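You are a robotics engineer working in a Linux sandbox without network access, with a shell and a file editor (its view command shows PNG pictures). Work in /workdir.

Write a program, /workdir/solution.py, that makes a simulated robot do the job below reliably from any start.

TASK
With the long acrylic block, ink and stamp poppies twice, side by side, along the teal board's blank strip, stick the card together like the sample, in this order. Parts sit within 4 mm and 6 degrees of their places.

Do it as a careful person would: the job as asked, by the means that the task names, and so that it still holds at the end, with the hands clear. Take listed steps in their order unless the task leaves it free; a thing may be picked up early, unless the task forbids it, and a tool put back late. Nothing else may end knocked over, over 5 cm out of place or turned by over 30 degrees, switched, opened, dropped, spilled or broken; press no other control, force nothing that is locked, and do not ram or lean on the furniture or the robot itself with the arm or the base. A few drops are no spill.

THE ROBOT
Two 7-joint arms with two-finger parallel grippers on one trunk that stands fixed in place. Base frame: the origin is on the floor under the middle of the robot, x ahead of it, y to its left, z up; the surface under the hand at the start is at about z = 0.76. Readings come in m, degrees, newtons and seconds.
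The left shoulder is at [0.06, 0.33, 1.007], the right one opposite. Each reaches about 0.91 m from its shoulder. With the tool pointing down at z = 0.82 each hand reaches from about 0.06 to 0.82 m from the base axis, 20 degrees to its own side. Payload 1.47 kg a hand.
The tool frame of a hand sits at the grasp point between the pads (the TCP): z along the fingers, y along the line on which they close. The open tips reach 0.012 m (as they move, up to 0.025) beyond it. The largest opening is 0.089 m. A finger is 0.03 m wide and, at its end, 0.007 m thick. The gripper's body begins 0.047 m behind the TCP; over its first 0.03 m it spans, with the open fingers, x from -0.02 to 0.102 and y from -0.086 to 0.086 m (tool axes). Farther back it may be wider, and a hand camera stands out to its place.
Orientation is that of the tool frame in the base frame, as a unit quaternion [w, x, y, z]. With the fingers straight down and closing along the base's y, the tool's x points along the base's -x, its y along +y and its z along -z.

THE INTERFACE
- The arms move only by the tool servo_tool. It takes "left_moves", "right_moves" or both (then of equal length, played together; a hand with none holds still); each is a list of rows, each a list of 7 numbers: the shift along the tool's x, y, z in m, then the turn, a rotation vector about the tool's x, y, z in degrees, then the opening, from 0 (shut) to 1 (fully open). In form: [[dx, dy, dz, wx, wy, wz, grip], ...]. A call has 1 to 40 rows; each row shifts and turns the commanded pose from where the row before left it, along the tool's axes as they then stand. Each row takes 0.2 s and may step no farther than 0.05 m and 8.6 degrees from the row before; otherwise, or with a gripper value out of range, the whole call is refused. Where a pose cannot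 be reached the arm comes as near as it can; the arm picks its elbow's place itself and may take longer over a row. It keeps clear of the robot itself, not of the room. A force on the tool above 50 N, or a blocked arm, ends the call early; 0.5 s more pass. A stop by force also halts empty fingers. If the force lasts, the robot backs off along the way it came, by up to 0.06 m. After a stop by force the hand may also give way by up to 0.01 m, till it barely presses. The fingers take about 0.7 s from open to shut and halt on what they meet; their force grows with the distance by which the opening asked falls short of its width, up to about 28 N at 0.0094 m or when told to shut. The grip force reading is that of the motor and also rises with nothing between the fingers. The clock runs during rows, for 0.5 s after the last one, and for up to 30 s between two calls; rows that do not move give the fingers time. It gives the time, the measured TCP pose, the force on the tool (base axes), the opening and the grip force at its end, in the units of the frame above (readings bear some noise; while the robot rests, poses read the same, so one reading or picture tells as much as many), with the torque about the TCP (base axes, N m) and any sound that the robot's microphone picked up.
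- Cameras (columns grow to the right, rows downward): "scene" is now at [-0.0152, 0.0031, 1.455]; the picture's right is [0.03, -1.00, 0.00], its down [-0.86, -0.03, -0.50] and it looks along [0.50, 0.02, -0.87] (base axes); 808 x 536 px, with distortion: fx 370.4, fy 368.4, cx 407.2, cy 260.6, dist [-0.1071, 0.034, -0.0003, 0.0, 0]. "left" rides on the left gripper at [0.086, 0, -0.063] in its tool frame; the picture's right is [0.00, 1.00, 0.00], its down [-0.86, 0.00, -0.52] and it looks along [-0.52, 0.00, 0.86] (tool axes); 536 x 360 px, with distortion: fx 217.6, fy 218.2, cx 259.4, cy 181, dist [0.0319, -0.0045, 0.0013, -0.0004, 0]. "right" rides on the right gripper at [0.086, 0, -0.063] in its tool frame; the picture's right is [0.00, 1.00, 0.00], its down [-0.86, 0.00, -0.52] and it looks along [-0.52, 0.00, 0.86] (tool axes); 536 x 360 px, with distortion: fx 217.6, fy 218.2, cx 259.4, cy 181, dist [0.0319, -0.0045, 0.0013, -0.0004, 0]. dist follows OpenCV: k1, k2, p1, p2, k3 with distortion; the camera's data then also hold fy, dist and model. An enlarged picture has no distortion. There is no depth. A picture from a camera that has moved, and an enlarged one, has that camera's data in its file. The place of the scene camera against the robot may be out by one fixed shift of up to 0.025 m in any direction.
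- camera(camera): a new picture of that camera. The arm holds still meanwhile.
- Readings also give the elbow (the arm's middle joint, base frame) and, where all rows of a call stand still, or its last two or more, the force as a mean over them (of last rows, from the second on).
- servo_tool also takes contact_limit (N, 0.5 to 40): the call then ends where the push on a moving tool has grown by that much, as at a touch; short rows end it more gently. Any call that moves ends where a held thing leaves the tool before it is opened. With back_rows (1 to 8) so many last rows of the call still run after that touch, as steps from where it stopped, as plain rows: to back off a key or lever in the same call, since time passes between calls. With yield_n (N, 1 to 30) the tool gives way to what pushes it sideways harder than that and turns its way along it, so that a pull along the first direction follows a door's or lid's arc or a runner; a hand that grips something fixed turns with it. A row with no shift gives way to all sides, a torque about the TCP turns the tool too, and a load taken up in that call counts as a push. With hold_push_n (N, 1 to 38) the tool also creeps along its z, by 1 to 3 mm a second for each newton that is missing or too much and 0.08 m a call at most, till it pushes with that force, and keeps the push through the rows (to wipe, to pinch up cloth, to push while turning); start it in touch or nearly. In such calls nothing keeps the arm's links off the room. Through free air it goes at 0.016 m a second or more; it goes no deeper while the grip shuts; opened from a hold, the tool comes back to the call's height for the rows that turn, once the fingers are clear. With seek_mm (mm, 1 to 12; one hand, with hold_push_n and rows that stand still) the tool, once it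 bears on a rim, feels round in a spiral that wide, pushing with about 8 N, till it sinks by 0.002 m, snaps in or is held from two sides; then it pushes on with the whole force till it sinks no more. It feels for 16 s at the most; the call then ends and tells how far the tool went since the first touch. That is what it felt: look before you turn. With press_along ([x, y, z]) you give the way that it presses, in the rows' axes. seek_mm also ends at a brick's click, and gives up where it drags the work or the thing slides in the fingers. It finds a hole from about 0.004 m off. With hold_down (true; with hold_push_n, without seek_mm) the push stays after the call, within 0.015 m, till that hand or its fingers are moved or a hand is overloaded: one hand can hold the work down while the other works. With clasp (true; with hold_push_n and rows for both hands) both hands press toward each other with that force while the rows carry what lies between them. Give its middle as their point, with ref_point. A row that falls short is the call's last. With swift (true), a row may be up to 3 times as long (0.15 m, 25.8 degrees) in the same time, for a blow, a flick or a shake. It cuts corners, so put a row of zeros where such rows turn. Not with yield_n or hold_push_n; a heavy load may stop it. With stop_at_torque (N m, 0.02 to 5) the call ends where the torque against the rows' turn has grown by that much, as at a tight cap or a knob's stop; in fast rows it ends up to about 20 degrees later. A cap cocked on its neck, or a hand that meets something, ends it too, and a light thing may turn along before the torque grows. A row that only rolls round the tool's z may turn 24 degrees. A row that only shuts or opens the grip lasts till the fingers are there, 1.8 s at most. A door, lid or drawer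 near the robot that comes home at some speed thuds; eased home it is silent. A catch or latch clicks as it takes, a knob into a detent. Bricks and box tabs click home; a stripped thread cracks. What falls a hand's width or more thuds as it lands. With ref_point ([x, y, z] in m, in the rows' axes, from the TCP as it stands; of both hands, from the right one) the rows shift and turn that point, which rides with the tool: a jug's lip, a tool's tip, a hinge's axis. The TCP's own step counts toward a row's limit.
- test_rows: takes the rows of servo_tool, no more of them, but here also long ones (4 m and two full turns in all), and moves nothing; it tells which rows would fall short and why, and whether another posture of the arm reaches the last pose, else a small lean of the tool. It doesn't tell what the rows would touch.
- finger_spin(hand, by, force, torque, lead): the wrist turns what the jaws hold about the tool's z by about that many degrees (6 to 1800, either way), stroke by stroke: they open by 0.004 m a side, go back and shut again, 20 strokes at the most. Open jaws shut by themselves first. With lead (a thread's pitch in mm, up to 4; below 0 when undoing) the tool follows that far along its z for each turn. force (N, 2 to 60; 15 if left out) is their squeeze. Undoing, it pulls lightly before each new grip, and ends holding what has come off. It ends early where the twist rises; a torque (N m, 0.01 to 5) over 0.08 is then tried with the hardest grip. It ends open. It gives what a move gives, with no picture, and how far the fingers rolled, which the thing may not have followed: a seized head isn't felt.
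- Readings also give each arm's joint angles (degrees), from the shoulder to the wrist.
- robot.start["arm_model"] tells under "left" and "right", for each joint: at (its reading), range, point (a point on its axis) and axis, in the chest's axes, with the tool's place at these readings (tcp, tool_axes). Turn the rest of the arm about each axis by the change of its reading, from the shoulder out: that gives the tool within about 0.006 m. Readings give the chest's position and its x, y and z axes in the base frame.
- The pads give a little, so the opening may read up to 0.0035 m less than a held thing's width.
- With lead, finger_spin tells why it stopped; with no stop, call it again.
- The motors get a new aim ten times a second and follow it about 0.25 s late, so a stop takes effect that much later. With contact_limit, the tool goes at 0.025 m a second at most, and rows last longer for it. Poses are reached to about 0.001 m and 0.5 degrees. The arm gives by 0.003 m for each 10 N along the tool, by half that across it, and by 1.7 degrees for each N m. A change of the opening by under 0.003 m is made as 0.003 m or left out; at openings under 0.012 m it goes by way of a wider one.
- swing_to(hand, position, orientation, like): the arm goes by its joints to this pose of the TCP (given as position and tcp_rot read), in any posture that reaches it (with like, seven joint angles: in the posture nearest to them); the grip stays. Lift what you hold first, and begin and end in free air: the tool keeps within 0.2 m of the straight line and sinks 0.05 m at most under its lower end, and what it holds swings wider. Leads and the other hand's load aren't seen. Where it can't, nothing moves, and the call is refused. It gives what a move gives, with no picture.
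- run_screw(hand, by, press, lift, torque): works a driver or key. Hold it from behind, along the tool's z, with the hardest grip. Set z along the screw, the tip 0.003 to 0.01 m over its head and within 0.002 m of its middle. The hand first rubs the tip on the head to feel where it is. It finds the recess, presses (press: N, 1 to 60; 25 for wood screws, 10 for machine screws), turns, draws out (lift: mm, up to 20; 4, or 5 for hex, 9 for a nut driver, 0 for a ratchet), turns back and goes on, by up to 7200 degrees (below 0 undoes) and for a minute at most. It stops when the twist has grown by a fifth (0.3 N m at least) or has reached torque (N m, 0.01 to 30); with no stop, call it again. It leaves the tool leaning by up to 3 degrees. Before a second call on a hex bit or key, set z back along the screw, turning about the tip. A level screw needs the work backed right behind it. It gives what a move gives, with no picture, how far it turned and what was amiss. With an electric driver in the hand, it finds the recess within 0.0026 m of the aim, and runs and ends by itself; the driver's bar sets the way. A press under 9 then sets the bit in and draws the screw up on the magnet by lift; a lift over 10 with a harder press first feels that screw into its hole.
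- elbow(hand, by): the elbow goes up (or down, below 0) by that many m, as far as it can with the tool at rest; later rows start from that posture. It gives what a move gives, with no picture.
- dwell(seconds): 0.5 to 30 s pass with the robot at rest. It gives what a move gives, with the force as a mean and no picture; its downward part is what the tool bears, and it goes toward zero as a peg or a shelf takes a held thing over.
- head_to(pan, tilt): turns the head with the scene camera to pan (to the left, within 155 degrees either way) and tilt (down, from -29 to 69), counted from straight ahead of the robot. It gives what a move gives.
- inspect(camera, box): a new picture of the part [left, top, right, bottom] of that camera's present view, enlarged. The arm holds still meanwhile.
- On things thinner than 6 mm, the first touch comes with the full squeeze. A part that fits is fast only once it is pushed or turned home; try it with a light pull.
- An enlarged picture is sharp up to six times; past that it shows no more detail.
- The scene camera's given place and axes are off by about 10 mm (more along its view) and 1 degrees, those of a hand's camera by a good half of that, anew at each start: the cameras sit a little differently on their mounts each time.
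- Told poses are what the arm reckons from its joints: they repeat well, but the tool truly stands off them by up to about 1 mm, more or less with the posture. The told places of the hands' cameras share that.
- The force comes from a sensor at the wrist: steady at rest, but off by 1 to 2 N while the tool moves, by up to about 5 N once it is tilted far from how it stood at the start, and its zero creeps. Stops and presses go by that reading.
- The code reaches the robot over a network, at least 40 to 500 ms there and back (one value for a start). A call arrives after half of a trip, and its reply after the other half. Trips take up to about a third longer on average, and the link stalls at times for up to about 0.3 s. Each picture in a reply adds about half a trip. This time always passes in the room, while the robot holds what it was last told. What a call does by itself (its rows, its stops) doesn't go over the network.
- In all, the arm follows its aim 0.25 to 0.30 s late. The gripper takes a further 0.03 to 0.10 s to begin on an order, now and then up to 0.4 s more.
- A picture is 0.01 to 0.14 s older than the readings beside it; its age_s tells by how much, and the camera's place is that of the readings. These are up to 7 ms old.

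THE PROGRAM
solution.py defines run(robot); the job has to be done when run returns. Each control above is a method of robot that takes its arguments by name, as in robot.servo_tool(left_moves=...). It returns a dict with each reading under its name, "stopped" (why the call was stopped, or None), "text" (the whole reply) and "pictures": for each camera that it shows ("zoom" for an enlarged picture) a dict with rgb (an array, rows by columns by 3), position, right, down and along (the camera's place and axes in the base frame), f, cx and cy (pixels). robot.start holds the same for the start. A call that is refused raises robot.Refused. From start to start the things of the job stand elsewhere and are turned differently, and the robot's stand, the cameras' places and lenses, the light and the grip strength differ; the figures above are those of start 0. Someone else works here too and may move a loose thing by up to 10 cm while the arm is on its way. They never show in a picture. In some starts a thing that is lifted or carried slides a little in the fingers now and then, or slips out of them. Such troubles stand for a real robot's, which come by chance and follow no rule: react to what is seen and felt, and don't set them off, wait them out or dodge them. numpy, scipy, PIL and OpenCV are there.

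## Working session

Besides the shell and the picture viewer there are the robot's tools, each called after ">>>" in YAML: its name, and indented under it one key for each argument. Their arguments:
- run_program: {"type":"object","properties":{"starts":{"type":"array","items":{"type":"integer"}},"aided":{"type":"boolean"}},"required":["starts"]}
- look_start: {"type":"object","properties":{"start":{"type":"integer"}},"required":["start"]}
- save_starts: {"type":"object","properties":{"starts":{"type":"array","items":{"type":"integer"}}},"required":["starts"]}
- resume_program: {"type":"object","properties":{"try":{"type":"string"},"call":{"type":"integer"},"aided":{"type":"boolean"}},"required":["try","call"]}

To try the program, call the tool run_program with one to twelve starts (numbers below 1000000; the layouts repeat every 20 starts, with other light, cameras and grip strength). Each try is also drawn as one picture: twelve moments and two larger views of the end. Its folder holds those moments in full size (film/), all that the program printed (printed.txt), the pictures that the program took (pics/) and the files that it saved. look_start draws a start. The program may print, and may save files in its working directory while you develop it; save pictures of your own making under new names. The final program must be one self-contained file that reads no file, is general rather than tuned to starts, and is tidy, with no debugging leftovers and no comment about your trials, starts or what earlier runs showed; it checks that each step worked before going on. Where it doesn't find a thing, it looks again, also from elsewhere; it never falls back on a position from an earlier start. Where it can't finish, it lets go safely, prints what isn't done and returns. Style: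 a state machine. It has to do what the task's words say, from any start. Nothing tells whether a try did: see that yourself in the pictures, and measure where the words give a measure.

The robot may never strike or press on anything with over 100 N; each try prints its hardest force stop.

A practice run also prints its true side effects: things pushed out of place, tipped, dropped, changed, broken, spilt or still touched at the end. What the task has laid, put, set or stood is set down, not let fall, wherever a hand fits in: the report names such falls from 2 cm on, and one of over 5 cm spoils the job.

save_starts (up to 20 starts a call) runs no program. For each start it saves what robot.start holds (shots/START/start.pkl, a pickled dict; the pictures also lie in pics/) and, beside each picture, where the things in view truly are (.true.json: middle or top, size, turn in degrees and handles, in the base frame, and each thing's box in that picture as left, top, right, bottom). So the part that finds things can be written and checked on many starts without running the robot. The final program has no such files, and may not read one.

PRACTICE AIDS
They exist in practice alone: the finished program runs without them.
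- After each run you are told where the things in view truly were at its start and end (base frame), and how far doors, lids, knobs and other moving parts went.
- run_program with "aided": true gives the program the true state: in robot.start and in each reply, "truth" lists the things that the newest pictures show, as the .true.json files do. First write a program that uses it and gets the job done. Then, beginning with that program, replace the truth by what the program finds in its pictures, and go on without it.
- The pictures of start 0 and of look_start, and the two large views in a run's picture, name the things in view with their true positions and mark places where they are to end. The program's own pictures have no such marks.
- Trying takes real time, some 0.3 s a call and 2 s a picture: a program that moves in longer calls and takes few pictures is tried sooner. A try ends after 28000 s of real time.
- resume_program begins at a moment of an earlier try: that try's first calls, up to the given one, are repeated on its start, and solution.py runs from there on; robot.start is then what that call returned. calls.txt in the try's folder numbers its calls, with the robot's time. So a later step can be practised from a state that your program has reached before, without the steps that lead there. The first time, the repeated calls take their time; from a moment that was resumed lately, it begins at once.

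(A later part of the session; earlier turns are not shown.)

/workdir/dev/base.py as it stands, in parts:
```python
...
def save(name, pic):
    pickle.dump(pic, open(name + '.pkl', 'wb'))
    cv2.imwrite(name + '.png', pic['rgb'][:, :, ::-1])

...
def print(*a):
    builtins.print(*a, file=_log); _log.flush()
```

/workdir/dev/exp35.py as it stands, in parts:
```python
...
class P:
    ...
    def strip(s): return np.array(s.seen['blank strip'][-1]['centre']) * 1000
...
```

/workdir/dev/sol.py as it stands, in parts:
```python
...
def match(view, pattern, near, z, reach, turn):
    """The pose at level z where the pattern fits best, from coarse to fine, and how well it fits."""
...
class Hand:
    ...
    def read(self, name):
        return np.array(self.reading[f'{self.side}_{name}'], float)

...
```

```bash
cd /workdir; cp dev/final_v74.py solution.py; for s in 60 61 62 63 64 65 66 67 68 69; do echo == $s; grep -E "TILT (LOOSE|80|setback|grip)|FINAL|CLING|SETBACK" runs/089_start$s/log.txt | cut -c1-260; done
```

```text
== 60
FINAL card [0.292, 0.06, 0.772] -90.0 | blastr 1,0,1,z2 | redbor -1,-1,1,z2 | redbor 3,0,1,z2 | greban 0,0,2,z2 | redpop -1,1,2,z2 | orapop 0,0,0,z2 | blacen -1,0,1,z5 | blacen 0,-1,-1,z5
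TILT grip 0.0396 27.7
TILT 80 [('teal ', 80), ('cream', 80), ('teal ', 80), ('cream', 80)] [-2.7  0.8 -9.3]
TILT LOOSE [] of 8
== 61
FINAL card [0.295, 0.01, 0.772] -90.0 | blastr 1,0,1,z2 | redbor -1,0,1,z2 | redbor 2,0,1,z2 | greban 1,0,-1,z2 | redpop -2,0,-1,z2 | orapop 0,-1,-3,z2 | blacen 0,-1,0,z5 | blacen -1,-1,0,z5
TILT grip 0.0395 28.1
TILT 80 [('teal ', 80), ('cream', 80), ('teal ', 80), ('cream', 80)] [-0.3 -1.3 -1.1]
TILT LOOSE [] of 8
== 62
FINAL card [0.295, -0.04, 0.772] -90.0 | blastr 1,0,-1,z2 | redbor -0,0,-1,z2 | redbor 1,0,-2,z2 | greban 0,0,0,z2 | redpop -2,0,1,z2 | orapop -3,-1,0,z2 | blacen -1,-2,0,z5 | blacen -1,-1,0,z5
TILT grip 0.0397 28.0
TILT 80 [('teal ', 80), ('cream', 80), ('teal ', 80), ('cream', 80)] [-0.4 -0.9 -0.9]
TILT LOOSE [] of 8
== 63
FINAL card [0.443, 0.16, 0.772] -90.0 | blastr 1,0,0,z2 | redbor -2,-1,1,z2 | redbor 2,0,1,z2 | greban 0,0,-1,z2 | redpop 0,1,-2,z2 | orapop 0,-0,-3,z2 | blacen 1,0,1,z5 | blacen 0,-1,0,z5
TILT grip 0.0399 23.3
TILT 80 [('teal ', 80), ('cream', 80), ('teal ', 80), ('cream', 80)] [-0.4 -1.2  2.5]
TILT LOOSE [] of 8
== 64
FINAL card [0.292, 0.11, 0.772] -90.0 | blastr 1,1,2,z2 | redbor -1,-1,2,z2 | redbor 1,1,1,z2 | greban 0,-0,1,z2 | redpop 0,-0,0,z2 | orapop 0,0,-1,z2 | blacen 1,-0,0,z5 | blacen 0,0,0,z5
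TILT grip 0.0395 27.9
TILT 80 [('teal ', 80), ('cream', 80), ('teal ', 80), ('cream', 80)] [-1.2 -0.9 -5.4]
TILT LOOSE [] of 8
== 65
FINAL card [0.444, 0.11, 0.772] -90.0 | blastr -0,0,-1,z2 | redbor -2,-1,-1,z2 | redbor 1,-1,-1,z2 | greban 0,1,0,z2 | redpop -2,-0,-2,z2 | orapop -2,0,-2,z2 | blacen -1,-1,0,z5 | blacen -2,0,1,z5
TILT grip 0.0396 25.5
TILT 80 [('teal ', 80), ('cream', 80), ('teal ', 80), ('cream', 80)] [-4.  -0.2 -6.4]
TILT LOOSE [] of 8
== 66
FINAL card [0.294, 0.01, 0.772] -90.0 | blastr 2,-1,0,z2 | redbor 1,-2,-1,z2 | redbor 2,0,-1,z2 | greban 1,0,1,z2 | redpop 1,0,0,z2 | orapop 0,-1,0,z2 | blacen 0,0,0,z5 | blacen 0,-2,-1,z5
TILT grip 0.0399 27.7
TILT 80 [('teal ', 80), ('cream', 80), ('teal ', 80), ('cream', 80)] [ 3.6 -1.7  2.7]
TILT LOOSE [] of 8
== 67
   SETBACK lay stopped in row 6 (left hand): the held thing left the tool; the commanded pose is now the measured one
   CLING
   CLING
   SETBACK wipe_off the fingertips met nothing at the red poppy's centre
   CLING
   CLING
   SETBACK wipe_off the fingertips met nothing at the red poppy's centre
   SETBACK pick the fingers missed the red poppy's centre
   SETBACK recover stopped in row 1 (left hand): the held thing left the tool; the commanded pose is now the measured one
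   SETBACK find the red poppy's centre is not seen clearly
   SETBACK find the red poppy's centre is not seen clearly
   SETBACK find the red poppy's centre is not seen clearly
   SETBACK find the red poppy's centre is not seen clearly
FINAL card [0.341, 0.06, 0.772] -90.0 | blastr -1,0,0,z2 | redbor -1,0,-1,z2 | redbor 0,-1,0,z2 | greban -0,1,0,z2 | redpop -1,0,-1,z2 | orapop -1,-1,-3,z2 | blacen 35,455,180,z276 | blacen -0,0,0,z5
== 68
FINAL card [0.34, 0.059, 0.772] -90.0 | blastr 0,1,0,z2 | redbor -2,0,0,z2 | redbor 0,1,0,z2 | greban 1,0,0,z2 | redpop -1,1,1,z2 | orapop -0,-2,-1,z2 | blacen -0,0,0,z5 | blacen -0,-2,-1,z5
TILT grip 0.0399 23.0
TILT 80 [('teal ', 80), ('cream', 80), ('teal ', 80), ('cream', 80)] [-1.1 -1.7  1.6]
TILT LOOSE [] of 8
== 69
FINAL card [0.296, 0.16, 0.772] -90.0 | blastr -0,0,1,z2 | redbor -1,0,2,z2 | redbor 1,0,2,z2 | greban 0,1,1,z2 | redpop 0,0,-1,z2 | orapop -1,1,-2,z2 | blacen 1,0,1,z5 | blacen 0,-0,0,z5
TILT grip 0.04 28.1
TILT 80 [('teal ', 80), ('cream', 80), ('teal ', 80), ('cream', 80)] [-0.8 -0.1 -6.2]
TILT LOOSE [] of 8
```

```bash
cd /workdir; grep -n "red poppy's centre" runs/089_start67/log.txt | head -1; awk '/^FIND red poppy.s centre/{f=1} f' runs/089_start67/log.txt | cut -c1-230 | head -170
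```

```text
638:FIND red poppy's centre call 532 t 842.1 cpu 45
FIND red poppy's centre call 532 t 842.1 cpu 45
   pic 116 call 535
   see red poppy's centre (324.8,257.9,-0.1) q 0.84 near (325.4,257.3,-0.1) base 778.8 card (-16.5,198.5,0.0)
PICK red poppy's centre call 535 t 847.7 cpu 45
   settle off [-0.0, 0.6, -0.5] yaw -0.0 n 540 j7 -55.7
   touch False at [324.5, 258.6, 804.0] tip 778.1 low 803.7 F [-0.1, -0.1, -0.2]
      true blank strip: (354, 59, 774, -90, 0)
      true red dotted border: (320, 59, 774, -91, 0)
      true red dotted border: (389, 59, 774, -90, 0)
      true orange paper poppy: (300, 7, 774, -93, 0)
      true black poppy centre: (325, 258, 781, -90, 0)
      true cream card base: (341, 59, 772, -90, 0)
      true sample card easel: (450, 60, 831, -90, 0)
   open 8.0 gap 11.6 gf 16.8 at [325.1, 258.6, 804.5] F [0.4, 0.1, 0.1]
   pic 117 call 543
   see red poppy's centre (323.7,258.2,-0.2) q 0.91 near (325.1,258.6,-0.2) base 778.8 card (-17.7,198.9,-0.0)
   held (-0.4,1.4,-90.0) hang 25.7 gap 11.6 gf 16.8
      true black poppy centre: (324, 258, 790, -90, 0)
LAY red poppy's centre call 544 t 859.5 cpu 46
   STOP 545 stopped in row 6 (left hand): the held thing left the tool; the commanded pose is now the measured one
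      true black poppy centre: (377, 233, 773, -118, 180)
   SETBACK lay stopped in row 6 (left hand): the held thing left the tool; the commanded pose is now the measured one
RECOVER red poppy's centre call 545 t 861.7 cpu 46
   pic 118 call 549
   see red poppy's centre None q 0.53 near (357.3,154.4,-0.2) base 760.0
   see red poppy's centre None q 0.53 near (357.3,154.4,-0.2) base 772.6
   see red poppy's centre None q 0.53 near (357.3,154.4,-0.2) base 778.8
   pic 119 call 551
   see red poppy's centre None q 0.54 near (357.3,154.4,-0.2) base 760.0
   see red poppy's centre None q 0.53 near (357.3,154.4,-0.2) base 772.6
   see red poppy's centre None q 0.52 near (357.3,154.4,-0.2) base 778.8
   pic 120 call 553
   see red poppy's centre (375.4,237.6,-0.2) q 0.82 near (357.3,154.4,-0.2) base 760.0 card (34.1,178.4,-0.0)
   see red poppy's centre (376.4,232.2,-0.2) q 0.79 near (357.3,154.4,-0.2) base 772.6 card (35.1,173.0,-0.0)
   see red poppy's centre (377.1,229.5,-0.2) q 0.77 near (357.3,154.4,-0.2) base 778.8 card (35.8,170.3,-0.0)
   pic 121 call 555
   pic 122 call 558
   see red poppy's centre (379.6,235.3,-0.2) q 0.87 near (375.4,237.6,-0.2) base 760.0 card (38.2,176.1,-0.0)
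   see red poppy's centre (381.6,237.0,-0.2) q 0.85 near (375.4,237.6,-0.2) base 760.0 card (40.3,177.8,-0.0)
   see red poppy's centre (376.8,232.8,-0.2) q 0.85 near (375.4,237.6,-0.2) base 771.0 card (35.4,173.6,-0.0)
   see red poppy's centre (376.8,232.7,-0.2) q 0.84 near (375.4,237.6,-0.2) base 771.0 card (35.4,173.5,-0.0)
   see red poppy's centre (376.3,232.6,-0.2) q 0.85 near (375.4,237.6,-0.2) base 772.6 card (35.0,173.3,-0.0)
   see red poppy's centre (375.9,232.2,-0.2) q 0.83 near (375.4,237.6,-0.2) base 772.6 card (34.6,173.0,-0.0)
   see red poppy's centre (375.5,232.2,-0.2) q 0.84 near (375.4,237.6,-0.2) base 775.0 card (34.2,173.0,-0.0)
   see red poppy's centre (375.0,231.2,-0.2) q 0.83 near (375.4,237.6,-0.2) base 775.0 card (33.7,172.0,-0.0)
   see red poppy's centre (374.5,231.2,-0.2) q 0.83 near (375.4,237.6,-0.2) base 778.8 card (33.2,172.0,-0.0)
   see red poppy's centre (373.4,229.5,-0.2) q 0.81 near (375.4,237.6,-0.2) base 778.8 card (32.1,170.3,-0.0)
   see red poppy's centre (374.1,230.9,-0.2) q 0.82 near (375.4,237.6,-0.2) base 781.2 card (32.7,171.6,-0.0)
   see red poppy's centre (372.2,228.6,-0.2) q 0.81 near (375.4,237.6,-0.2) base 781.2 card (30.9,169.4,-0.0)
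FIND red poppy's centre call 558 t 881.3 cpu 48
   pic 123 call 561
   see red poppy's centre (376.4,233.3,-0.2) q 0.91 near (376.8,232.7,-0.2) base 771.0 card (35.1,174.0,-0.0)
   LAID red poppy's centre pressed False err (75.1,195.0,-0.0) gap 98.7
PICK red poppy's centre call 561 t 887.6 cpu 48
   settle off [0.1, -0.2, 0.4] yaw 0.2 n 566 j7 -89.2
   touch True at [376.7, 233.0, 797.4] tip 771.4 low 795.9 F [0.6, 0.2, 0.6]
      true black poppy centre: (376, 234, 773, -118, 180)
   open 8.0 gap 12.0 gf 16.5 at [376.4, 233.8, 797.3] F [0.4, 0.2, 0.0]
   pic 124 call 570
   see red poppy's centre (376.8,235.2,-0.5) q 0.78 near (376.4,233.8,-0.5) base 771.0 card (35.5,176.0,-0.4)
   held (1.4,0.4,-60.0) hang 26.3 gap 12.0 gf 16.5
      true black poppy centre: (376, 234, 790, -118, 180)
LAY red poppy's centre call 571 t 903.0 cpu 48
      true black poppy centre: (359, 39, 789, -117, 179)
      true black poppy centre: (301, 7, 777, -90, 0)
      true black poppy centre: (300, 38, 790, -117, 180)
      true black poppy centre: (301, 38, 784, -117, 180)
   pic 125 call 575
   cardfit (339.8,59.8,0.5) rel (-1.1,0.5,0.6)
   aim (-40.8,-21.0,0.0)
      true black poppy centre: (299, 38, 784, -117, 180)
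      true black poppy centre: (299, 37, 784, -117, 180)
      true black poppy centre: (299, 37, 785, -117, 179)
      true black poppy centre: (299, 37, 784, -117, 179)
      true black poppy centre: (301, 7, 777, -90, 0)
   settle off [0.2, -0.1, -0.7] yaw 0.2 n 580 j7 -68.8
      true black poppy centre: (298, 37, 779, -117, 179)
   touch False at [298.0, 37.3, 802.5] tip 776.5 low 802.3 F [-0.3, -0.2, 0.2]
      true black poppy centre: (298, 38, 777, -116, 180)
   open 20.0 gap 19.6 gf 0.1 at [298.2, 37.4, 802.6] F [0.4, 0.3, 0.3]
FIND red poppy's centre call 583 t 921.0 cpu 49
   pic 126 call 586
   see red poppy's centre (297.4,38.2,0.7) q 0.90 near (298.4,38.7,0.7) base 775.0 card (-42.6,-21.3,0.2)
   cardfit (340.4,59.2,0.0) rel (0.6,-0.6,-0.4)
   LAID red poppy's centre pressed False err (-3.0,-0.0,0.6) gap 10.2
NUDGE red poppy's centre call 586 t 925.4 cpu 49
   aim (-40.8,-21.0,0.0)
   open 0.0 gap 0.0 gf 22.1 at [298.4, 39.6, 833.1] F [0.4, 0.3, 0.0]
   settle off [0.3, 0.1, 0.1] yaw -0.2 n 589 j7 -35.2
   touch False at [282.0, 38.2, 801.3] tip 776.0 low 801.1 F [0.2, 0.0, 0.0]
      true black poppy centre: (300, 37, 777, -116, 180)
   sweep [6.2, 0.0, 0.0] stop False at [-53.2, -21.0] z 775.6 F [0.2, -0.1, -0.1]
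FIND red poppy's centre call 592 t 934.0 cpu 49
   pic 127 call 595
   see red poppy's centre (299.0,38.0,0.7) q 0.89 near (298.5,38.1,0.7) base 775.0 card (-41.4,-21.1,0.6)
   cardfit (340.5,59.5,0.0) rel (0.1,0.3,-0.0)
   LAID red poppy's centre pressed False err (-1.5,-0.4,0.7) gap 8.7
PRESS red poppy's centre call 595 t 936.8 cpu 49
   open 0.0 gap 0.0 gf 21.9 at [298.8, 38.1, 833.1] F [0.3, 0.2, 0.0]
   settle off [-0.0, -0.1, 0.4] yaw -0.2 n 597 j7 -39.5
   pic 128 call 599
      true black poppy centre: (299, 41, 779, -125, 139)
   dab True tip 785.4 'clock: 947.9\nleft_position: [0.2989, 0.038, 0.8097]\nleft_tcp_rot: [0.05, -0.705, 0.705, -0.05]\nleft_force: [0.5, 0.4, 0.1]\nleft_ft_torque: [-0.06, 0.04, 0.01]\nleft_finger_gap: 0.0\nleft_grasp_force: 21'
   pic 129 call 601
      true black poppy centre: (299, 41, 779, -125, 138)
   lift 775.0 q 0.97
   lift 778.0 q 0.86
   lift 779.5 q 0.73
   lift 781.0 q 0.59
      true black poppy centre: (298, 45, 802, -160, 102)
      true black poppy centre: (301, 7, 777, -90, 0)
   pic 130 call 603
      true black poppy centre: (299, 43, 802, -136, 122)
   see red poppy's centre None q 0.37 near (299.0,38.0,0.7) base 775.0
   see red poppy's centre None q 0.05 near (299.0,38.0,0.7) base 803.5
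   CLING
WIPE_OFF red poppy's centre call 603 t 950.1 cpu 50
      true black poppy centre: (298, 46, 781, -179, 86)
      true black poppy centre: (298, 46, 781, -177, 87)
      true black poppy centre: (298, 46, 781, -178, 87)
      true black poppy centre: (298, 47, 781, -170, 94)
   touch True at [299.7, 37.7, 812.5] tip 787.2 low 802.3 F [-0.4, 0.1, -4.7]
      true cream card base: (341, 60, 772, -90, 0)
      true black poppy centre: (298, 47, 781, -172, 92)
      true black poppy centre: (301, 7, 777, -90, 0)
      true red paper poppy: (300, 39, 774, -91, 1)
      true black poppy centre: (299, 46, 781, -173, 91)
      true black poppy centre: (299, 46, 781, -175, 90)
      true black poppy centre: (299, 46, 781, -175, 89)
      true black poppy centre: (298, 47, 781, -169, 95)
   press 8 [0.5,-0.6,-1.4][-0.3,1.9,7.4] [-0.8,0.0,-0.4][-0.1,0.1,-3.4]
      true black poppy centre: (298, 46, 781, -175, 90)
      true black poppy centre: (298, 46, 781, -175, 89)
      true black poppy centre: (301, 7, 777, -90, 0)
      true black poppy centre: (298, 45, 781, 179, 84)
   pic 131 call 620
      true black poppy centre: (298, 57, 775, -135, 180)
   pic 132 call 622
   lift 775.0 q 0.96
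   lift 778.0 q 0.87
   lift 779.5 q 0.79
   lift 781.0 q 0.69
   pic 133 call 624
   see red poppy's centre None q 0.46 near (299.0,38.0,0.7) base 775.0
   see red poppy's centre None q 0.24 near (299.0,38.0,0.7) base 802.3
   CLING
WIPE_OFF red poppy's centre call 624 t 975.4 cpu 50
   touch False at [299.2, 35.1, 801.9] tip 776.6 low 802.3 F [-0.1, 0.2, -0.2]
   SETBACK wipe_off the fingertips met nothing at the red poppy's centre
RECOVER red poppy's centre call 626 t 978.7 cpu 50
   pic 134 call 631
   see red poppy's centre (297.5,64.7,0.7) q 0.83 near (299.0,38.0,0.7) base 760.0 card (-43.1,5.2,0.7)
   see red poppy's centre (297.5,57.1,0.7) q 0.84 near (299.0,38.0,0.7) base 772.6 card (-43.0,-2.3,0.7)
   see red poppy's centre (297.6,53.5,0.7) q 0.84 near (299.0,38.0,0.7) base 778.8 card (-42.9,-5.9,0.7)
   pic 135 call 633
   pic 136 call 636
   see red poppy's centre (297.4,61.5,0.7) q 0.83 near (297.6,53.5,0.7) base 760.0 card (-43.1,2.1,0.7)
   see red poppy's centre (297.1,64.2,0.7) q 0.82 near (297.6,53.5,0.7) base 760.0 card (-43.4,4.8,0.7)
   see red poppy's centre (297.3,57.7,0.7) q 0.85 near (297.6,53.5,0.7) base 771.0 card (-43.2,-1.8,0.7)
   see red poppy's centre (297.4,57.9,0.7) q 0.85 near (297.6,53.5,0.7) base 771.0 card (-43.1,-1.5,0.7)
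   see red poppy's centre (297.3,57.1,0.7) q 0.86 near (297.6,53.5,0.7) base 772.6 card (-43.2,-2.3,0.7)
   see red poppy's centre (297.4,57.0,0.7) q 0.85 near (297.6,53.5,0.7) base 772.6 card (-43.1,-2.4,0.7)
   see red poppy's centre (297.3,56.3,0.7) q 0.86 near (297.6,53.5,0.7) base 775.0 card (-43.2,-3.1,0.7)
   see red poppy's centre (297.5,55.7,0.7) q 0.85 near (297.6,53.5,0.7) base 775.0 card (-43.1,-3.8,0.7)
   see red poppy's centre (297.6,54.9,0.7) q 0.86 near (297.6,53.5,0.7) base 778.8 card (-43.0,-4.6,0.7)
   see red poppy's centre (297.3,53.3,0.7) q 0.86 near (297.6,53.5,0.7) base 778.8 card (-43.2,-6.2,0.7)
   see red poppy's centre (297.6,54.1,0.7) q 0.87 near (297.6,53.5,0.7) base 781.2 card (-42.9,-5.4,0.7)
   see red poppy's centre (297.4,51.9,0.7) q 0.86 near (297.6,53.5,0.7) base 781.2 card (-43.2,-7.5,0.7)
FIND red poppy's centre call 636 t 991.5 cpu 52
   pic 137 call 639
```

```bash
cd /workdir/runs/089_start67/pics; ls | sed -n 116,132p; python3 - <<'EOF'
from PIL import Image
import glob
fs=sorted(glob.glob('*.png'))
sel=[f for f in fs if int(f.split('_')[0]) in (116,117,121,123,124,126)]
print(sel)
W=Image.new('RGB',(1608,720))
for i,f in enumerate(sel[:6]):
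    W.paste(Image.open(f).convert('RGB').resize((536,360)),((i%3)*536,(i//3)*360))
W.save('/tmp/a.png')
EOF
```

```text
254_right.png
260_right.json
260_right.png
270_right.json
270_right.png
276_right.json
276_right.png
278_right.json
278_right.png
280_right.json
280_right.png
288_right.json
288_right.png
290_right.json
290_right.png
292_right.json
292_right.png
['117_right.png', '123_right.png']
```

View /tmp/a.png

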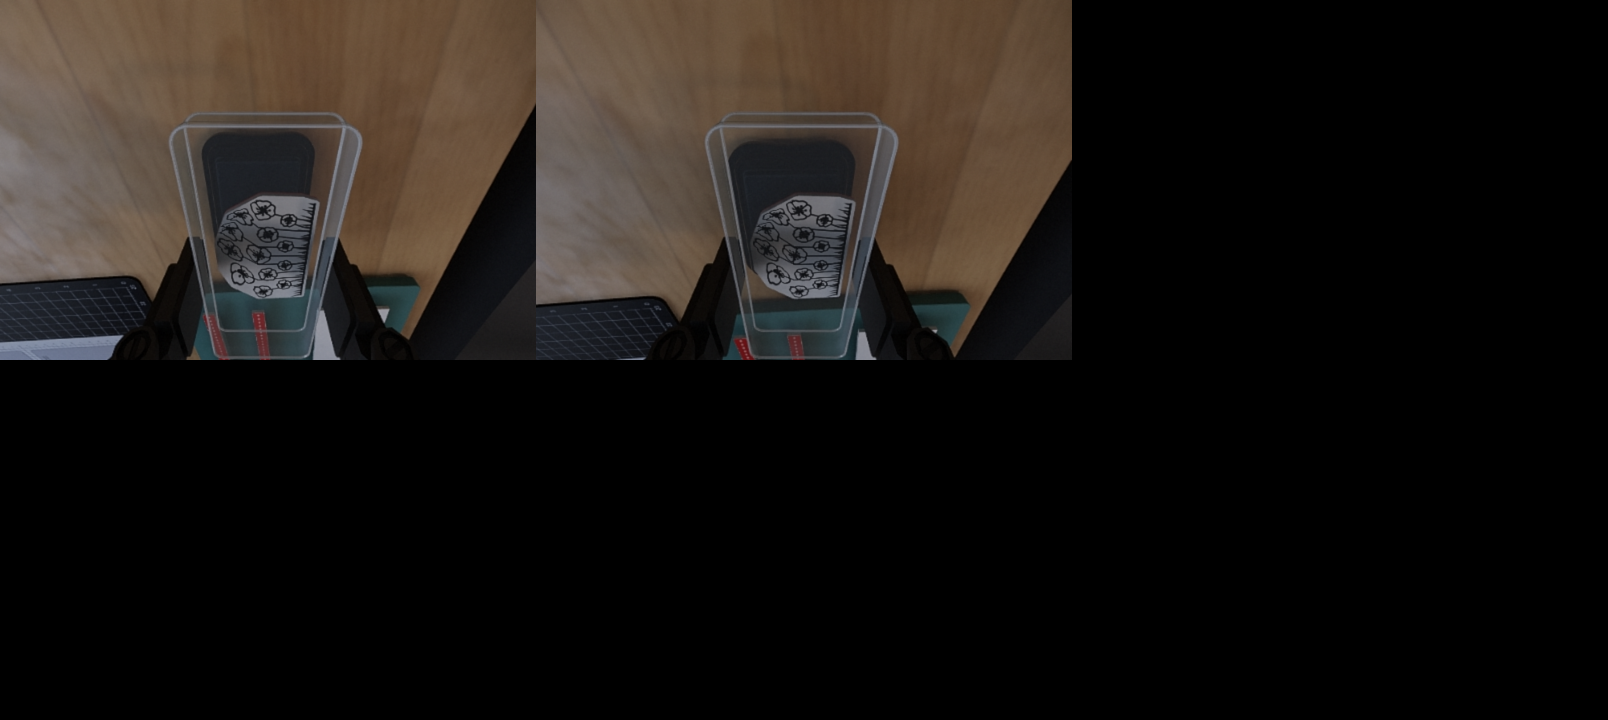

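```bash
cd /workdir/dev; cat parts/p[1-5]_*.py > /tmp/new.py; diff final_v74.py /tmp/new.py; cat droptest2.py; cat drops.sh
```

```text
9a10
> from itertools import product
22a24
> BRACKET_Z = 0.775        # the corners that hold the card on the board
368a371,372
> BRACKET_OUTLINES = [rectangle(*size, np.multiply(middle, corner)) for corner in product((1, -1), repeat=2)
>                     for size, middle in (((26, 7), (48, 73.5)), ((7, 26), (57.5, 63.5)))]
509c513,515
< TIPS_EDGE = 4 * MM                                   # from their middle to the edge of their flat end
---
> TIPS_EDGE = 4 * MM                                   # from their middle to the edge of their flat end ...
> TIPS_CORNER = 13 * MM                                # ... and to its corners
> UPRIGHT = (0, 0)
521,522c527,529
< def downward(yaw):
<     return Rotation.from_euler('yz', (180, yaw), degrees=True)
---
> def downward(yaw, lean=UPRIGHT):
>     """The tool's axes at this turn, leaning by so much about the two axes of the hand's flat frame."""
>     return Rotation.from_euler('yxz', (180 + lean[1], lean[0], yaw), degrees=True)
535c542
<         self.tare, self.parked, self.leaning = np.zeros(3), False, False
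---
>         self.tare, self.parked, self.leaning = np.zeros(3), False, UPRIGHT
587,589c594,596
<         """Go upright in straight lines through (pose, height) waypoints."""
<         if self.leaning:
<             self.lean(np.zeros(3))
---
>         """Go in straight lines through (pose, height) waypoints; upright, unless a load was gripped leaning."""
>         if self.leaning != UPRIGHT and not self.holding:
>             self.lean(UPRIGHT)
599c606
<             self.send([self.row_to(point[:3], downward(point[3])) for point in stretch])
---
>             self.send([self.row_to(point[:3], downward(point[3], self.leaning)) for point in stretch])
606,607c613,614
<     def lean(self, turn):
<         """Tilt about the fingertips, by this rotation vector from upright."""
---
>     def lean(self, angles):
>         """Tilt about the fingertips, to these angles from upright."""
610c617
<         goal = Rotation.from_rotvec(turn, degrees=True) * downward(self.yaw)
---
>         goal = downward(self.yaw, angles)
612c619
<         self.leaning = True
---
>         self.leaning = self.leaning if angles == UPRIGHT else angles
614c621
<         self.leaning = bool(np.any(turn))
---
>         self.leaning = angles
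682c689
<         self.yaw, self.parked = yaw, True
---
>         self.yaw, self.parked, self.leaning = yaw, True, UPRIGHT
705a713
> TOLERANCE = 4 * MM, 6    # of a place, in distance and turn
706a715,716
> PINCH_LEAN = 12.0        # of a hand that takes a part off a flat top: the fingers' corners reach under its edge ...
> PINCH_SINK = 1.8 * MM    # ... and are kept down by aiming so much deeper
812c822
<             if not self.in_place(thing, 4 * MM, 6):
---
>             if not self.in_place(thing, *TOLERANCE):
821c831
<         return State.PRESS if self.in_place(thing, 3 * MM, straight) or thing.nudges >= MOST_NUDGES else State.NUDGE
---
>         return State.PRESS if self.in_place(thing, 3 * MM, straight) else State.NUDGE
829a840
>         pinch = thing.thickness == PAPER and (thing.base < STAND_Z or len(thing.failed_grips) > 1)
831d841
<         swing = tip_reach(thing.width) - tip_reach(hand.opening)         # the tips sink as they close
833c843,849
<         hand.settle(pose, top + 5 * MM)
---
>         if pinch:
>             top += 2 * MM
>             hand.settle(pose * Pose((-0.8 * TIPS_CORNER, 0)), top + 6 * MM)
>             hand.lean((0, PINCH_LEAN))
>             pose = hand.pose
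>         else:
>             hand.settle(pose, top + 5 * MM)
835c851,852
<             if hand.position[2] + swing > top - (12 * MM if thing is self.block else MM):
---
>             swing = tip_reach(thing.width) - tip_reach(hand.opening)     # the tips sink as they close
>             if hand.position[2] + swing > top - (12 * MM if thing is self.block else -MM):
837c854
<             hand.shift((0, 0, swing))
---
>             hand.shift((0, 0, swing - pinch * PINCH_SINK))
842c859,860
<         thing.held, thing.hang, thing.brushed = pose.inverse() * thing.pose, hand.position[2] - thing.base, False
---
>         thing.held, thing.hang = pose.inverse() * thing.pose, hand.position[2] - thing.base
>         thing.brushed, thing.nudges = False, 0
927a946
>         on_neighbour = clearance(part.pose.at(part.outline), neighbours) < -MM
932,933c951,953
<             if error > MM and clearance(aim.at(start + TIPS_OUTLINE), neighbours) > MM:
<                 self.sweep(aim.at(start), aim.at(end), part.base + 0.8 * MM)
---
>             room = clearance(aim.at(start + TIPS_OUTLINE), neighbours) > MM
>             if error > MM and (room or on_neighbour) and part.nudges <= MOST_NUDGES:
>                 self.sweep(aim.at(start), aim.at(end), (part.base if room else part.place_z + PAPER) + 0.8 * MM)
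936c956
<         return State.PRESS
---
>         return State.PRESS if self.in_place(part, *TOLERANCE) else State.PICK
940d959
<         a_axis, b_axis = rot2(hand.card.yaw).T
942,943c961,962
<             self.poise(hand, part.pose.at((0, b * MM)) + TIPS_EDGE * a_axis)
<             hand.lean(lift(-LEAN * b_axis, 0))
---
>             self.poise(hand, part.pose.at((0, b * MM)) + rot2(hand.card.yaw) @ (TIPS_EDGE, 0))
>             hand.lean((-LEAN * np.sign(wrap(hand.yaw - hand.card.yaw)), 0))
1172c1191
<         for base in SUPPORTS:
---
>         for base in (base for base in SUPPORTS if base > self.floor_under(thing) - MM):
1212c1231
<             if not found.close_to(place, 4 * MM, 6):
---
>             if not found.close_to(place, *TOLERANCE):
1244a1264,1270
>     def floor_under(self, thing):
>         """The highest level that is sure to lie under a thing's middle."""
>         card = thing.hand.card
>         levels = [(card.at(BOARD_OUTLINE), BOARD_Z), (card.at(CARD_OUTLINE), CARD_Z)]
>         levels += [(outline, CARD_Z + PAPER) for outline in self.stuck_outlines(thing.hand) if not thing.stuck]
>         return max((z for outline, z in levels if depth_in(outline, thing.pose.xy) > 4 * MM), default=TABLE_Z)
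> 
1257a1284,1285
>         if thing.base < BRACKET_Z - MM or thing.failed_grips:
>             in_the_way += [hand.card.at(outline) for outline in BRACKET_OUTLINES]

# ======== drop test (whole job)
_cal = Job.calibrate
def _c(j):
    r = _cal(j); j.rng = np.random.default_rng(SEED + int(j.right.card.xy[0] * 1e6)); j.dropped = set(); return r
Job.calibrate = _c
_carry = Job.carry
def _k(j, thing, pose):
    if thing.name in j.dropped or thing is j.block or not DROP(thing): return _carry(j, thing, pose)
    j.dropped.add(thing.name); hand, z = thing.hand, j.carry_height(thing); hand.rise_to(z)
    way = [hand.pose]; move = hand.move
    hand.move = lambda *w, **k: way.extend(p for p, _ in w); _carry(j, thing, pose); del hand.move
    s = np.r_[0, np.cumsum([a.distance(b) for a, b in zip(way, way[1:])])]; u = j.rng.uniform(LOW, 1.0) * s[-1]
    at = Pose([np.interp(u, s, [p.xy[k] for p in way]) for k in (0, 1)], np.interp(u, s, [p.yaw for p in way]))
    hand.move(*[(p, z) for p, t in zip(way, s) if t < u], (at, z)); o = hand.opening
    hand.set_opening(thing.width + 6 * MM); hand.shift((0, 0, 0.012)); hand.set_opening(o)
    _L(f'DROP {thing.name} at {hand.card.inverse() * at * thing.held}')
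    raise Setback('dropped')
Job.carry = _k
_fin = Job.finish
def _finish(j):
    if j.to_do:
        t = j.thing; _L(f'RESULT {t.name} FAILED picks {t.picks} nudges {t.nudges} at {t.hand.card.inverse() * t.pose} base {t.base*1000:.1f}'); t.held = None
        j.to_do = [p for p in j.to_do[1:] if p.beneath is not t]; j.setbacks = 0; t.hand.rise_to(0.86)
        if j.to_do: return State.FIND
    return _fin(j)
Job.finish = _finish
_next = Job.next
def _n(j):
    t = j.thing
    if t.place: _L(f'RESULT {t.name} ok picks {t.picks} nudges {t.nudges} err {(t.hand.card * t.place).inverse() * t.pose}')
    return _next(j)
Job.next = _n
#!/bin/bash
for d in /workdir/runs/$1_start*; do echo "== $(basename $d)"; grep -E "^DROP|^RESULT|SETBACK|^FINAL|CLING" $d/log.txt | grep -v "lay dropped" | sed 's/   SETBACK /  ! /' | cut -c1-190 | uniq -c | sed 's/^ *1 //; s/^ *//'; done
```

```bash
cd /workdir/runs/089_start67/pics; python3 - <<'EOF'
from PIL import Image
import glob
fs=sorted(glob.glob('*.png'))
sel=[f for f in fs if int(f.split('_')[0]) in (535,543,561,570,586,595)]
print(sel)
W=Image.new('RGB',(1620,900))
for i,f in enumerate(sel[:6]):
    W.paste(Image.open(f).convert('RGB').crop((170,110,350,260)).resize((540,450),Image.BICUBIC),((i%3)*540,(i//3)*450))
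W.save('/tmp/a.png')
EOF
```

```text
['543_left.png']
```

View /tmp/a.png

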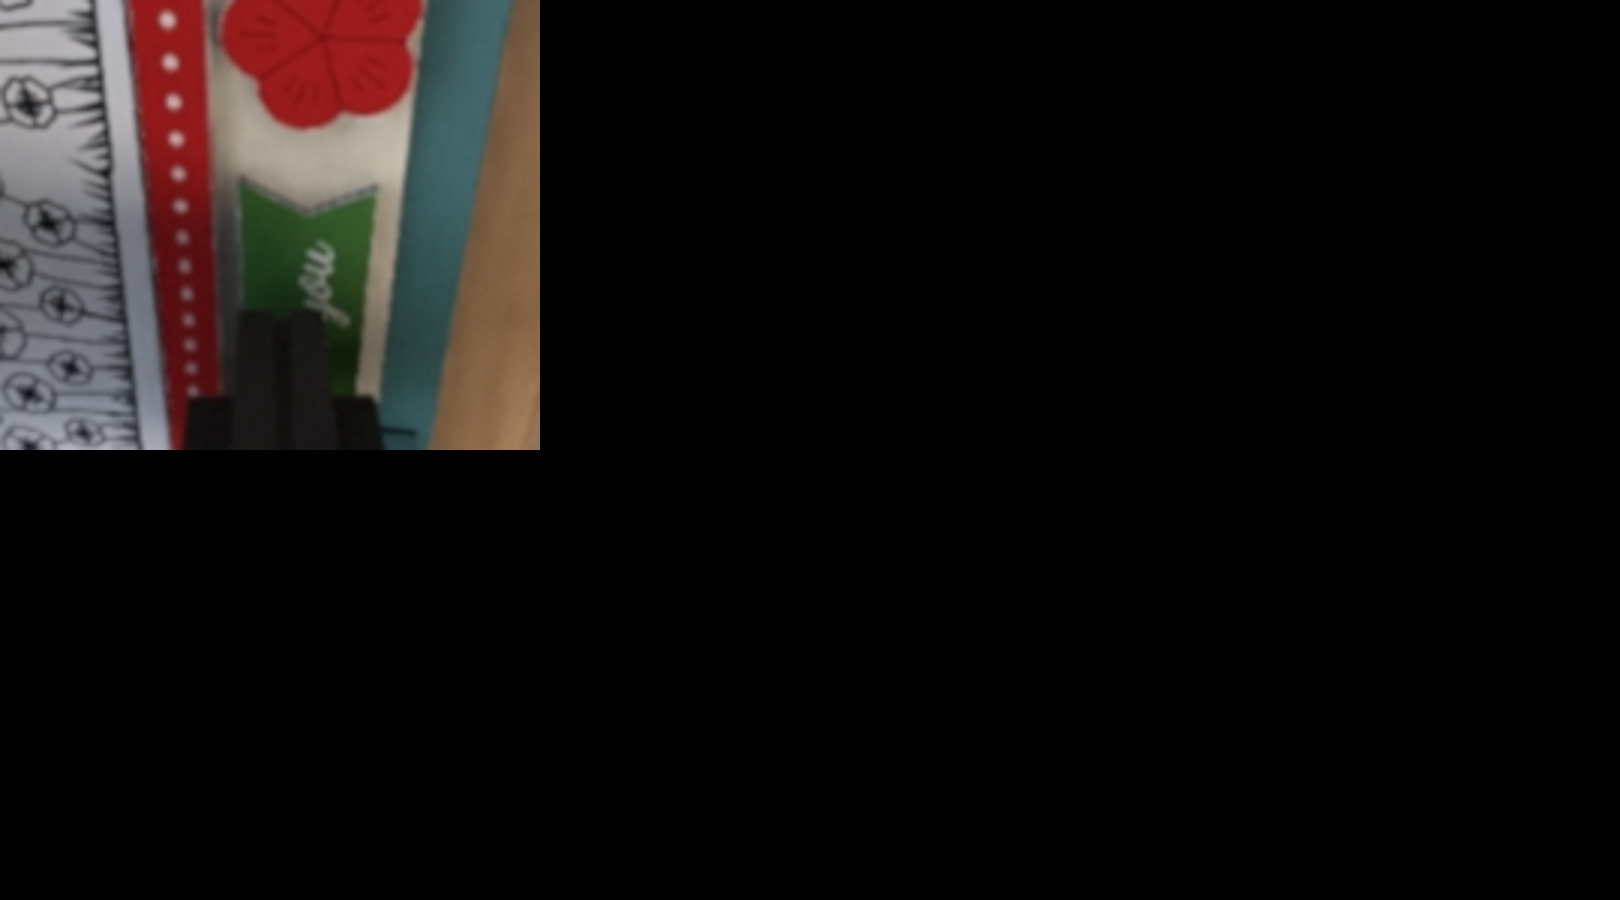

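```bash
cd /workdir/runs/089_start67/pics; python3 - <<'EOF'
from PIL import Image
import glob
fs=sorted(glob.glob('*.png'), key=lambda f:int(f.split('_')[0]))
fs=[f for f in fs if not f.startswith('000')]
sel=[fs[k-1] for k in (116,117,123,124,126,127)]
print(sel)
W=Image.new('RGB',(1620,900))
for i,f in enumerate(sel[:6]):
    W.paste(Image.open(f).convert('RGB').crop((170,130,350,280)).resize((540,450),Image.BICUBIC),((i%3)*540,(i//3)*450))
W.save('/tmp/a.png')
EOF
```

```text
['588_left.png', '597_left.png', '615_left.png', '625_left.png', '641_left.png', '650_left.png']
```

View /tmp/a.png

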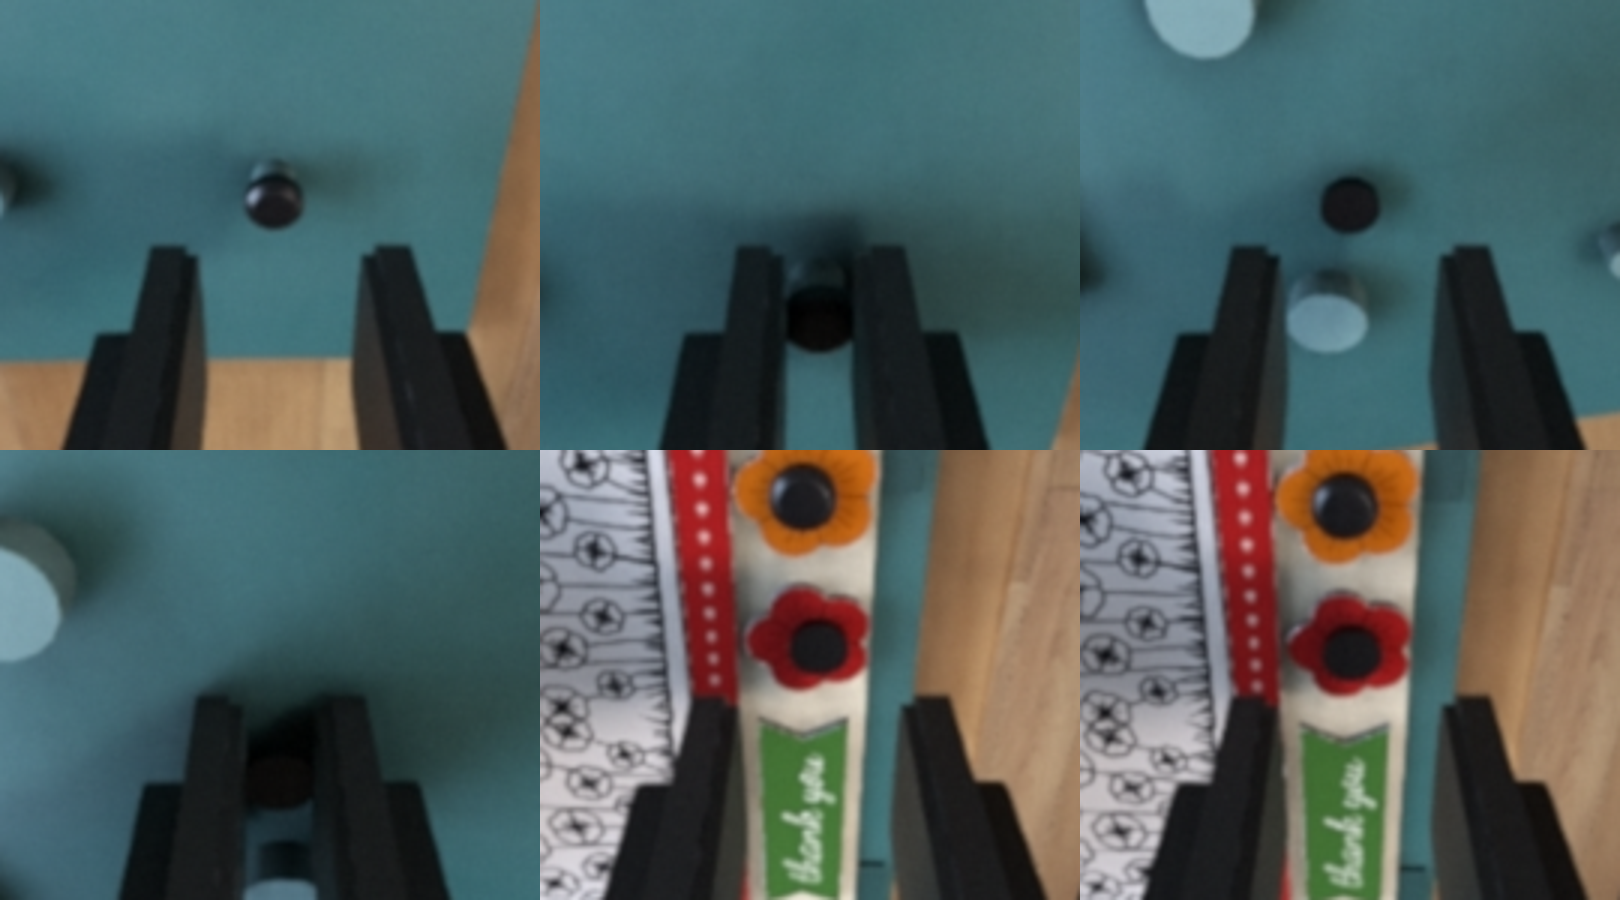

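```bash
cd /workdir/runs; python3 - <<'EOF'
import glob,re
tot=0
for f in sorted(glob.glob('*/log.txt')):
    L=open(f).read().split('\n')
    if any(l.startswith('DROP') for l in L): continue
    if not any(l.startswith('SURVEY') for l in L): continue
    if sum(l.startswith('LAY') for l in L)>=4: tot+=1
    st=''
    for i,l in enumerate(L):
        if re.match(r'^[A-Z_]+ .*call',l): st=l
        if 'SETBACK' in l and ('left the tool' in l or 'slipped' in l) and 'recover' not in l:
            tr=[x.strip() for x in L[i-6:i+1] if 'true' in x and st.split()[1].rstrip("'s")[:4] in x or 'true black poppy' in x]
            fin=[x for x in L if x.startswith('FINAL')]
            pr=open(f.replace('log.txt','printed.txt')).read().strip().split('\n')[-1][:50]
            print(f[:-8],'|',st.split(' cpu')[0],'|',l.strip()[8:45],'|',tr[-1][5:] if tr else '', '|', pr)
print(tot)
EOF
```

```text
012_start0 | LAY upper border call 362 t 469.4 | lay stopped in row 10 (right hand): t |  | Not done: the upper border is not stuck on; the or
020_start0 | LAY strip call 195 t 256.9 | lay stopped in row 7 (right hand): th | blank strip: (312, -39, 779, -89, 4) | Not done: the strip is not stuck on; the lower bor
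029_start12 | LAY red poppy call 430 t 632.5 | lay stopped in row 7 (left hand): the | red paper poppy: (311, 209, 772, -44, 0) | Not done: the red poppy is not stuck on; the banne
029_start2 | PICK acrylic block call 61 t 89.1 | pick stopped in row 2 (right hand): t |  | Not done: the orange poppy is not stuck on; the re
029_start2 | LAY orange poppy call 388 t 439.1 | lay stopped in row 6 (left hand): the | orange paper poppy: (316, 84, 772, -107, 0) | Not done: the orange poppy is not stuck on; the re
040_start0 | INK acrylic block call 69 t 106.8 | ink stopped in row 3 (right hand): th | long acrylic block: (371, -320, 790, -91, 0) | The card is stamped and stuck together.
040_start4 | PUT_BACK acrylic block call 160 t 237.5 | put_back stopped in row 15 (right han | long acrylic block: (419, -264, 783, -3, 12) | Not done: the upper border is not stuck on; the or
040_start4 | PUT_BACK acrylic block call 162 t 242.0 | put_back the acrylic block slipped ou | long acrylic block: (419, -264, 783, -3, 12) | Not done: the upper border is not stuck on; the or
056_start10 | PUT_BACK acrylic block call 188 t 215.9 | put_back stopped in row 1 (right hand | long acrylic block: (539, -443, 772, 21, 0) | Not done: the red poppy is not stuck on; the banne
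056_start9 | LAY strip call 218 t 246.1 | lay stopped in row 7 (right hand): th | blank strip: (314, 161, 774, -91, 0) | The card is stamped and stuck together.
089_start67 | LAY red poppy's centre call 544 t 859.5 | lay stopped in row 6 (left hand): the | black poppy centre: (377, 233, 773, -118, 180) | Not done: the red poppy's centre is not stuck on.
46
```

```bash
cd /workdir; ls runs | awk -F_ '{print $1}' | uniq -c | tail -16 | tr '\n' ' '; for r in 076 077 078; do echo "#### $r"; dev/drops.sh $r 2>/dev/null | cut -c1-150; done | head -190
```

```text
     10 074       4 075       2 076       4 077       3 078       3 079       3 080       1 081       1 082       1 083       1 084       1 085       1 086       1 087       1 088      10 089 #### 076
== 076_start5
== 076_start7
#### 077
== 077_start1
DROP strip at (17.4,-25.3,0.0)
RESULT strip ok picks 2 nudges 0 err (0.4,-0.1,-0.5)
DROP lower border at (17.6,-34.3,-0.0)
! pick the fingers missed the lower border
! recover the right arm fell short
5   ! pick the fingers missed the lower border
RESULT lower border FAILED picks 8 nudges 0 at (-138.6,-1.4,0.1) base 760.0
DROP upper border at (80.0,-6.1,-0.0)
! find stopped in row 3 (right hand): the force on the tool passed its limit at 50 N (the readings are from after the stop); the commanded pose is now
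! find the right arm fell short
! pick the right arm fell short
! pick stopped in row 1 (right hand): the held thing left the tool; the commanded pose is now the measured one
4   ! pick the fingers landed on something at the upper border
RESULT upper border FAILED picks 7 nudges 0 at (320.9,167.9,7.6) base 760.0
DROP orange poppy at (-26.2,-52.0,0.0)
8   ! recover the orange poppy is nowhere in sight
RESULT orange poppy FAILED picks 1 nudges 0 at (-25.7,-52.7,-0.1) base 778.8
DROP red poppy at (17.0,53.1,0.0)
! pick the fingers missed the red poppy
! pick stopped in row 1 (left hand): the force on the tool passed its limit at 99 N (the readings are from after the stop); the commanded pose is now 
! pick the fingers landed on something at the red poppy
RESULT red poppy ok picks 5 nudges 7 err (-0.9,-0.4,0.9)
! find stopped in row 3 (left hand): the force on the tool passed its limit at 50 N (the readings are from after the stop); the commanded pose is now 
3   ! find stopped in row 4 (left hand): the force on the tool passed its limit at 50 N (the readings are from after the stop); the commanded pose is 
DROP banner at (-36.5,32.0,0.0)
! pick stopped in row 1 (left hand): the held thing left the tool; the commanded pose is now the measured one
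RESULT banner ok picks 2 nudges 2 err (3.8,-0.4,-1.2)
DROP red poppy's centre at (17.4,22.6,-0.0)
7   ! pick the fingers missed the red poppy's centre
RESULT red poppy's centre FAILED picks 8 nudges 0 at (13.2,27.0,-0.4) base 775.0
FINAL card [0.15, -0.139, 0.741] -90.0 | blastr 1,0,0,z-29 | redbor -38,2,0,z-31 | redbor 118,-7,-5,z0 | greban 168,-13,0,z8 | redpop 166,-13,1,z8 | o
== 077_start13
DROP strip at (16.9,-20.3,0.0)
8   ! lay the card is not in sight
RESULT strip FAILED picks 2 nudges 0 at (-14.1,-43.3,-2.1) base 772.6
9   ! find the lower border is not seen clearly
RESULT lower border FAILED picks 0 nudges 0 at (37.7,-191.2,-2.4) base 778.8
9   ! find the upper border is not seen clearly
RESULT upper border FAILED picks 0 nudges 0 at (76.0,-162.2,-2.3) base 778.8
DROP orange poppy at (4.7,-52.0,0.0)
RESULT orange poppy ok picks 2 nudges 0 err (0.7,0.9,1.0)
DROP red poppy at (9.2,-21.0,0.0)
8   ! lay the card is not in sight
RESULT red poppy FAILED picks 2 nudges 0 at (9.6,-20.2,1.1) base 772.6
DROP banner at (17.2,43.5,-0.0)
8   ! find the card is not in sight
RESULT banner FAILED picks 1 nudges 0 at (16.7,42.8,-1.3) base 772.6
DROP orange poppy's centre at (13.0,-52.0,0.0)
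8   ! find the card is not in sight
RESULT orange poppy's centre FAILED picks 1 nudges 0 at (26.1,-54.1,-0.0) base 772.6
FINAL card [0.232, 0.027, 0.913] -56.0 | blastr -216,-511,-34,z285 | redbor -29,-300,-34,z8 | redbor 5,-324,-34,z8 | greban 145,-107,-35,z0 | orapop 1
== 077_start18
DROP strip at (17.0,-10.4,0.0)
RESULT strip ok picks 2 nudges 0 err (-0.4,-0.0,-0.4)
DROP lower border at (18.0,-21.0,0.0)
RESULT lower border ok picks 2 nudges 0 err (-1.8,-0.2,-0.9)
DROP upper border at (21.0,-0.0,0.0)
! pick the fingers missed the upper border
! pick stopped in row 1 (right hand): the held thing left the tool; the commanded pose is now the measured one
! pick the fingers missed the upper border
RESULT upper border ok picks 5 nudges 0 err (0.8,-1.2,-0.8)
DROP orange poppy at (1.6,-52.0,0.0)
7   ! pick the fingers missed the orange poppy
RESULT orange poppy FAILED picks 8 nudges 0 at (1.1,-59.3,25.7) base 775.0
DROP red poppy at (-20.3,-21.0,0.0)
8   ! find the red poppy is not seen clearly
RESULT red poppy FAILED picks 2 nudges 2 at (41.4,-45.5,2.7) base 772.6
! pick the fingers landed on something at the banner
DROP banner at (11.6,32.0,0.0)
! pick stopped in row 1 (left hand): the held thing left the tool; the commanded pose is now the measured one
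5   ! pick the fingers missed the banner
RESULT banner FAILED picks 8 nudges 0 at (16.9,29.1,0.1) base 775.0
FINAL card [0.443, 0.01, 0.772] -90.0 | blastr -37,22,-1,z2 | redbor 42,142,186,z4 | redbor 1,-1,-1,z2 | greban 58,-1,-1,z2 | redpop 108,186,166,z0 | 
== 077_start6
DROP strip at (18.6,-43.1,0.0)
RESULT strip ok picks 2 nudges 0 err (-0.5,-2.3,-0.2)
DROP lower border at (5.6,-0.0,0.0)
RESULT lower border ok picks 2 nudges 0 err (-1.5,0.1,0.2)
DROP upper border at (18.9,-13.0,-0.0)
RESULT upper border ok picks 2 nudges 0 err (0.8,-1.4,-0.4)
DROP orange poppy at (19.0,-52.0,0.0)
RESULT orange poppy ok picks 2 nudges 0 err (-1.8,1.3,-0.4)
DROP red poppy at (-0.0,-21.0,0.0)
7   ! pick the fingers missed the red poppy
RESULT red poppy FAILED picks 8 nudges 0 at (-1.5,-22.4,1.7) base 775.0
DROP banner at (18.2,35.2,0.0)
5   ! pick the fingers landed on something at the banner
RESULT banner FAILED picks 8 nudges 11 at (-35.5,33.3,0.6) base 775.0
DROP orange poppy's centre at (-3.7,-52.0,0.0)
2    CLING
! wipe_off the fingertips met nothing at the orange poppy's centre
5   ! pick the fingers missed the orange poppy's centre
! find the orange poppy's centre is not seen clearly
! find the orange poppy's centre is nowhere in sight
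RESULT orange poppy's centre FAILED picks 7 nudges 0 at (190.6,364.4,-0.1) base 778.8
FINAL card [0.295, 0.009, 0.772] -90.0 | blastr -30,8,3,z4 | redbor 3,2,1,z2 | redbor 8,-3,3,z7 | greban 0,-1,5,z6 | orapop -1,1,-1,z2 | blacen 24,220
#### 078
== 078_start13
== 078_start18
== 078_start6
```

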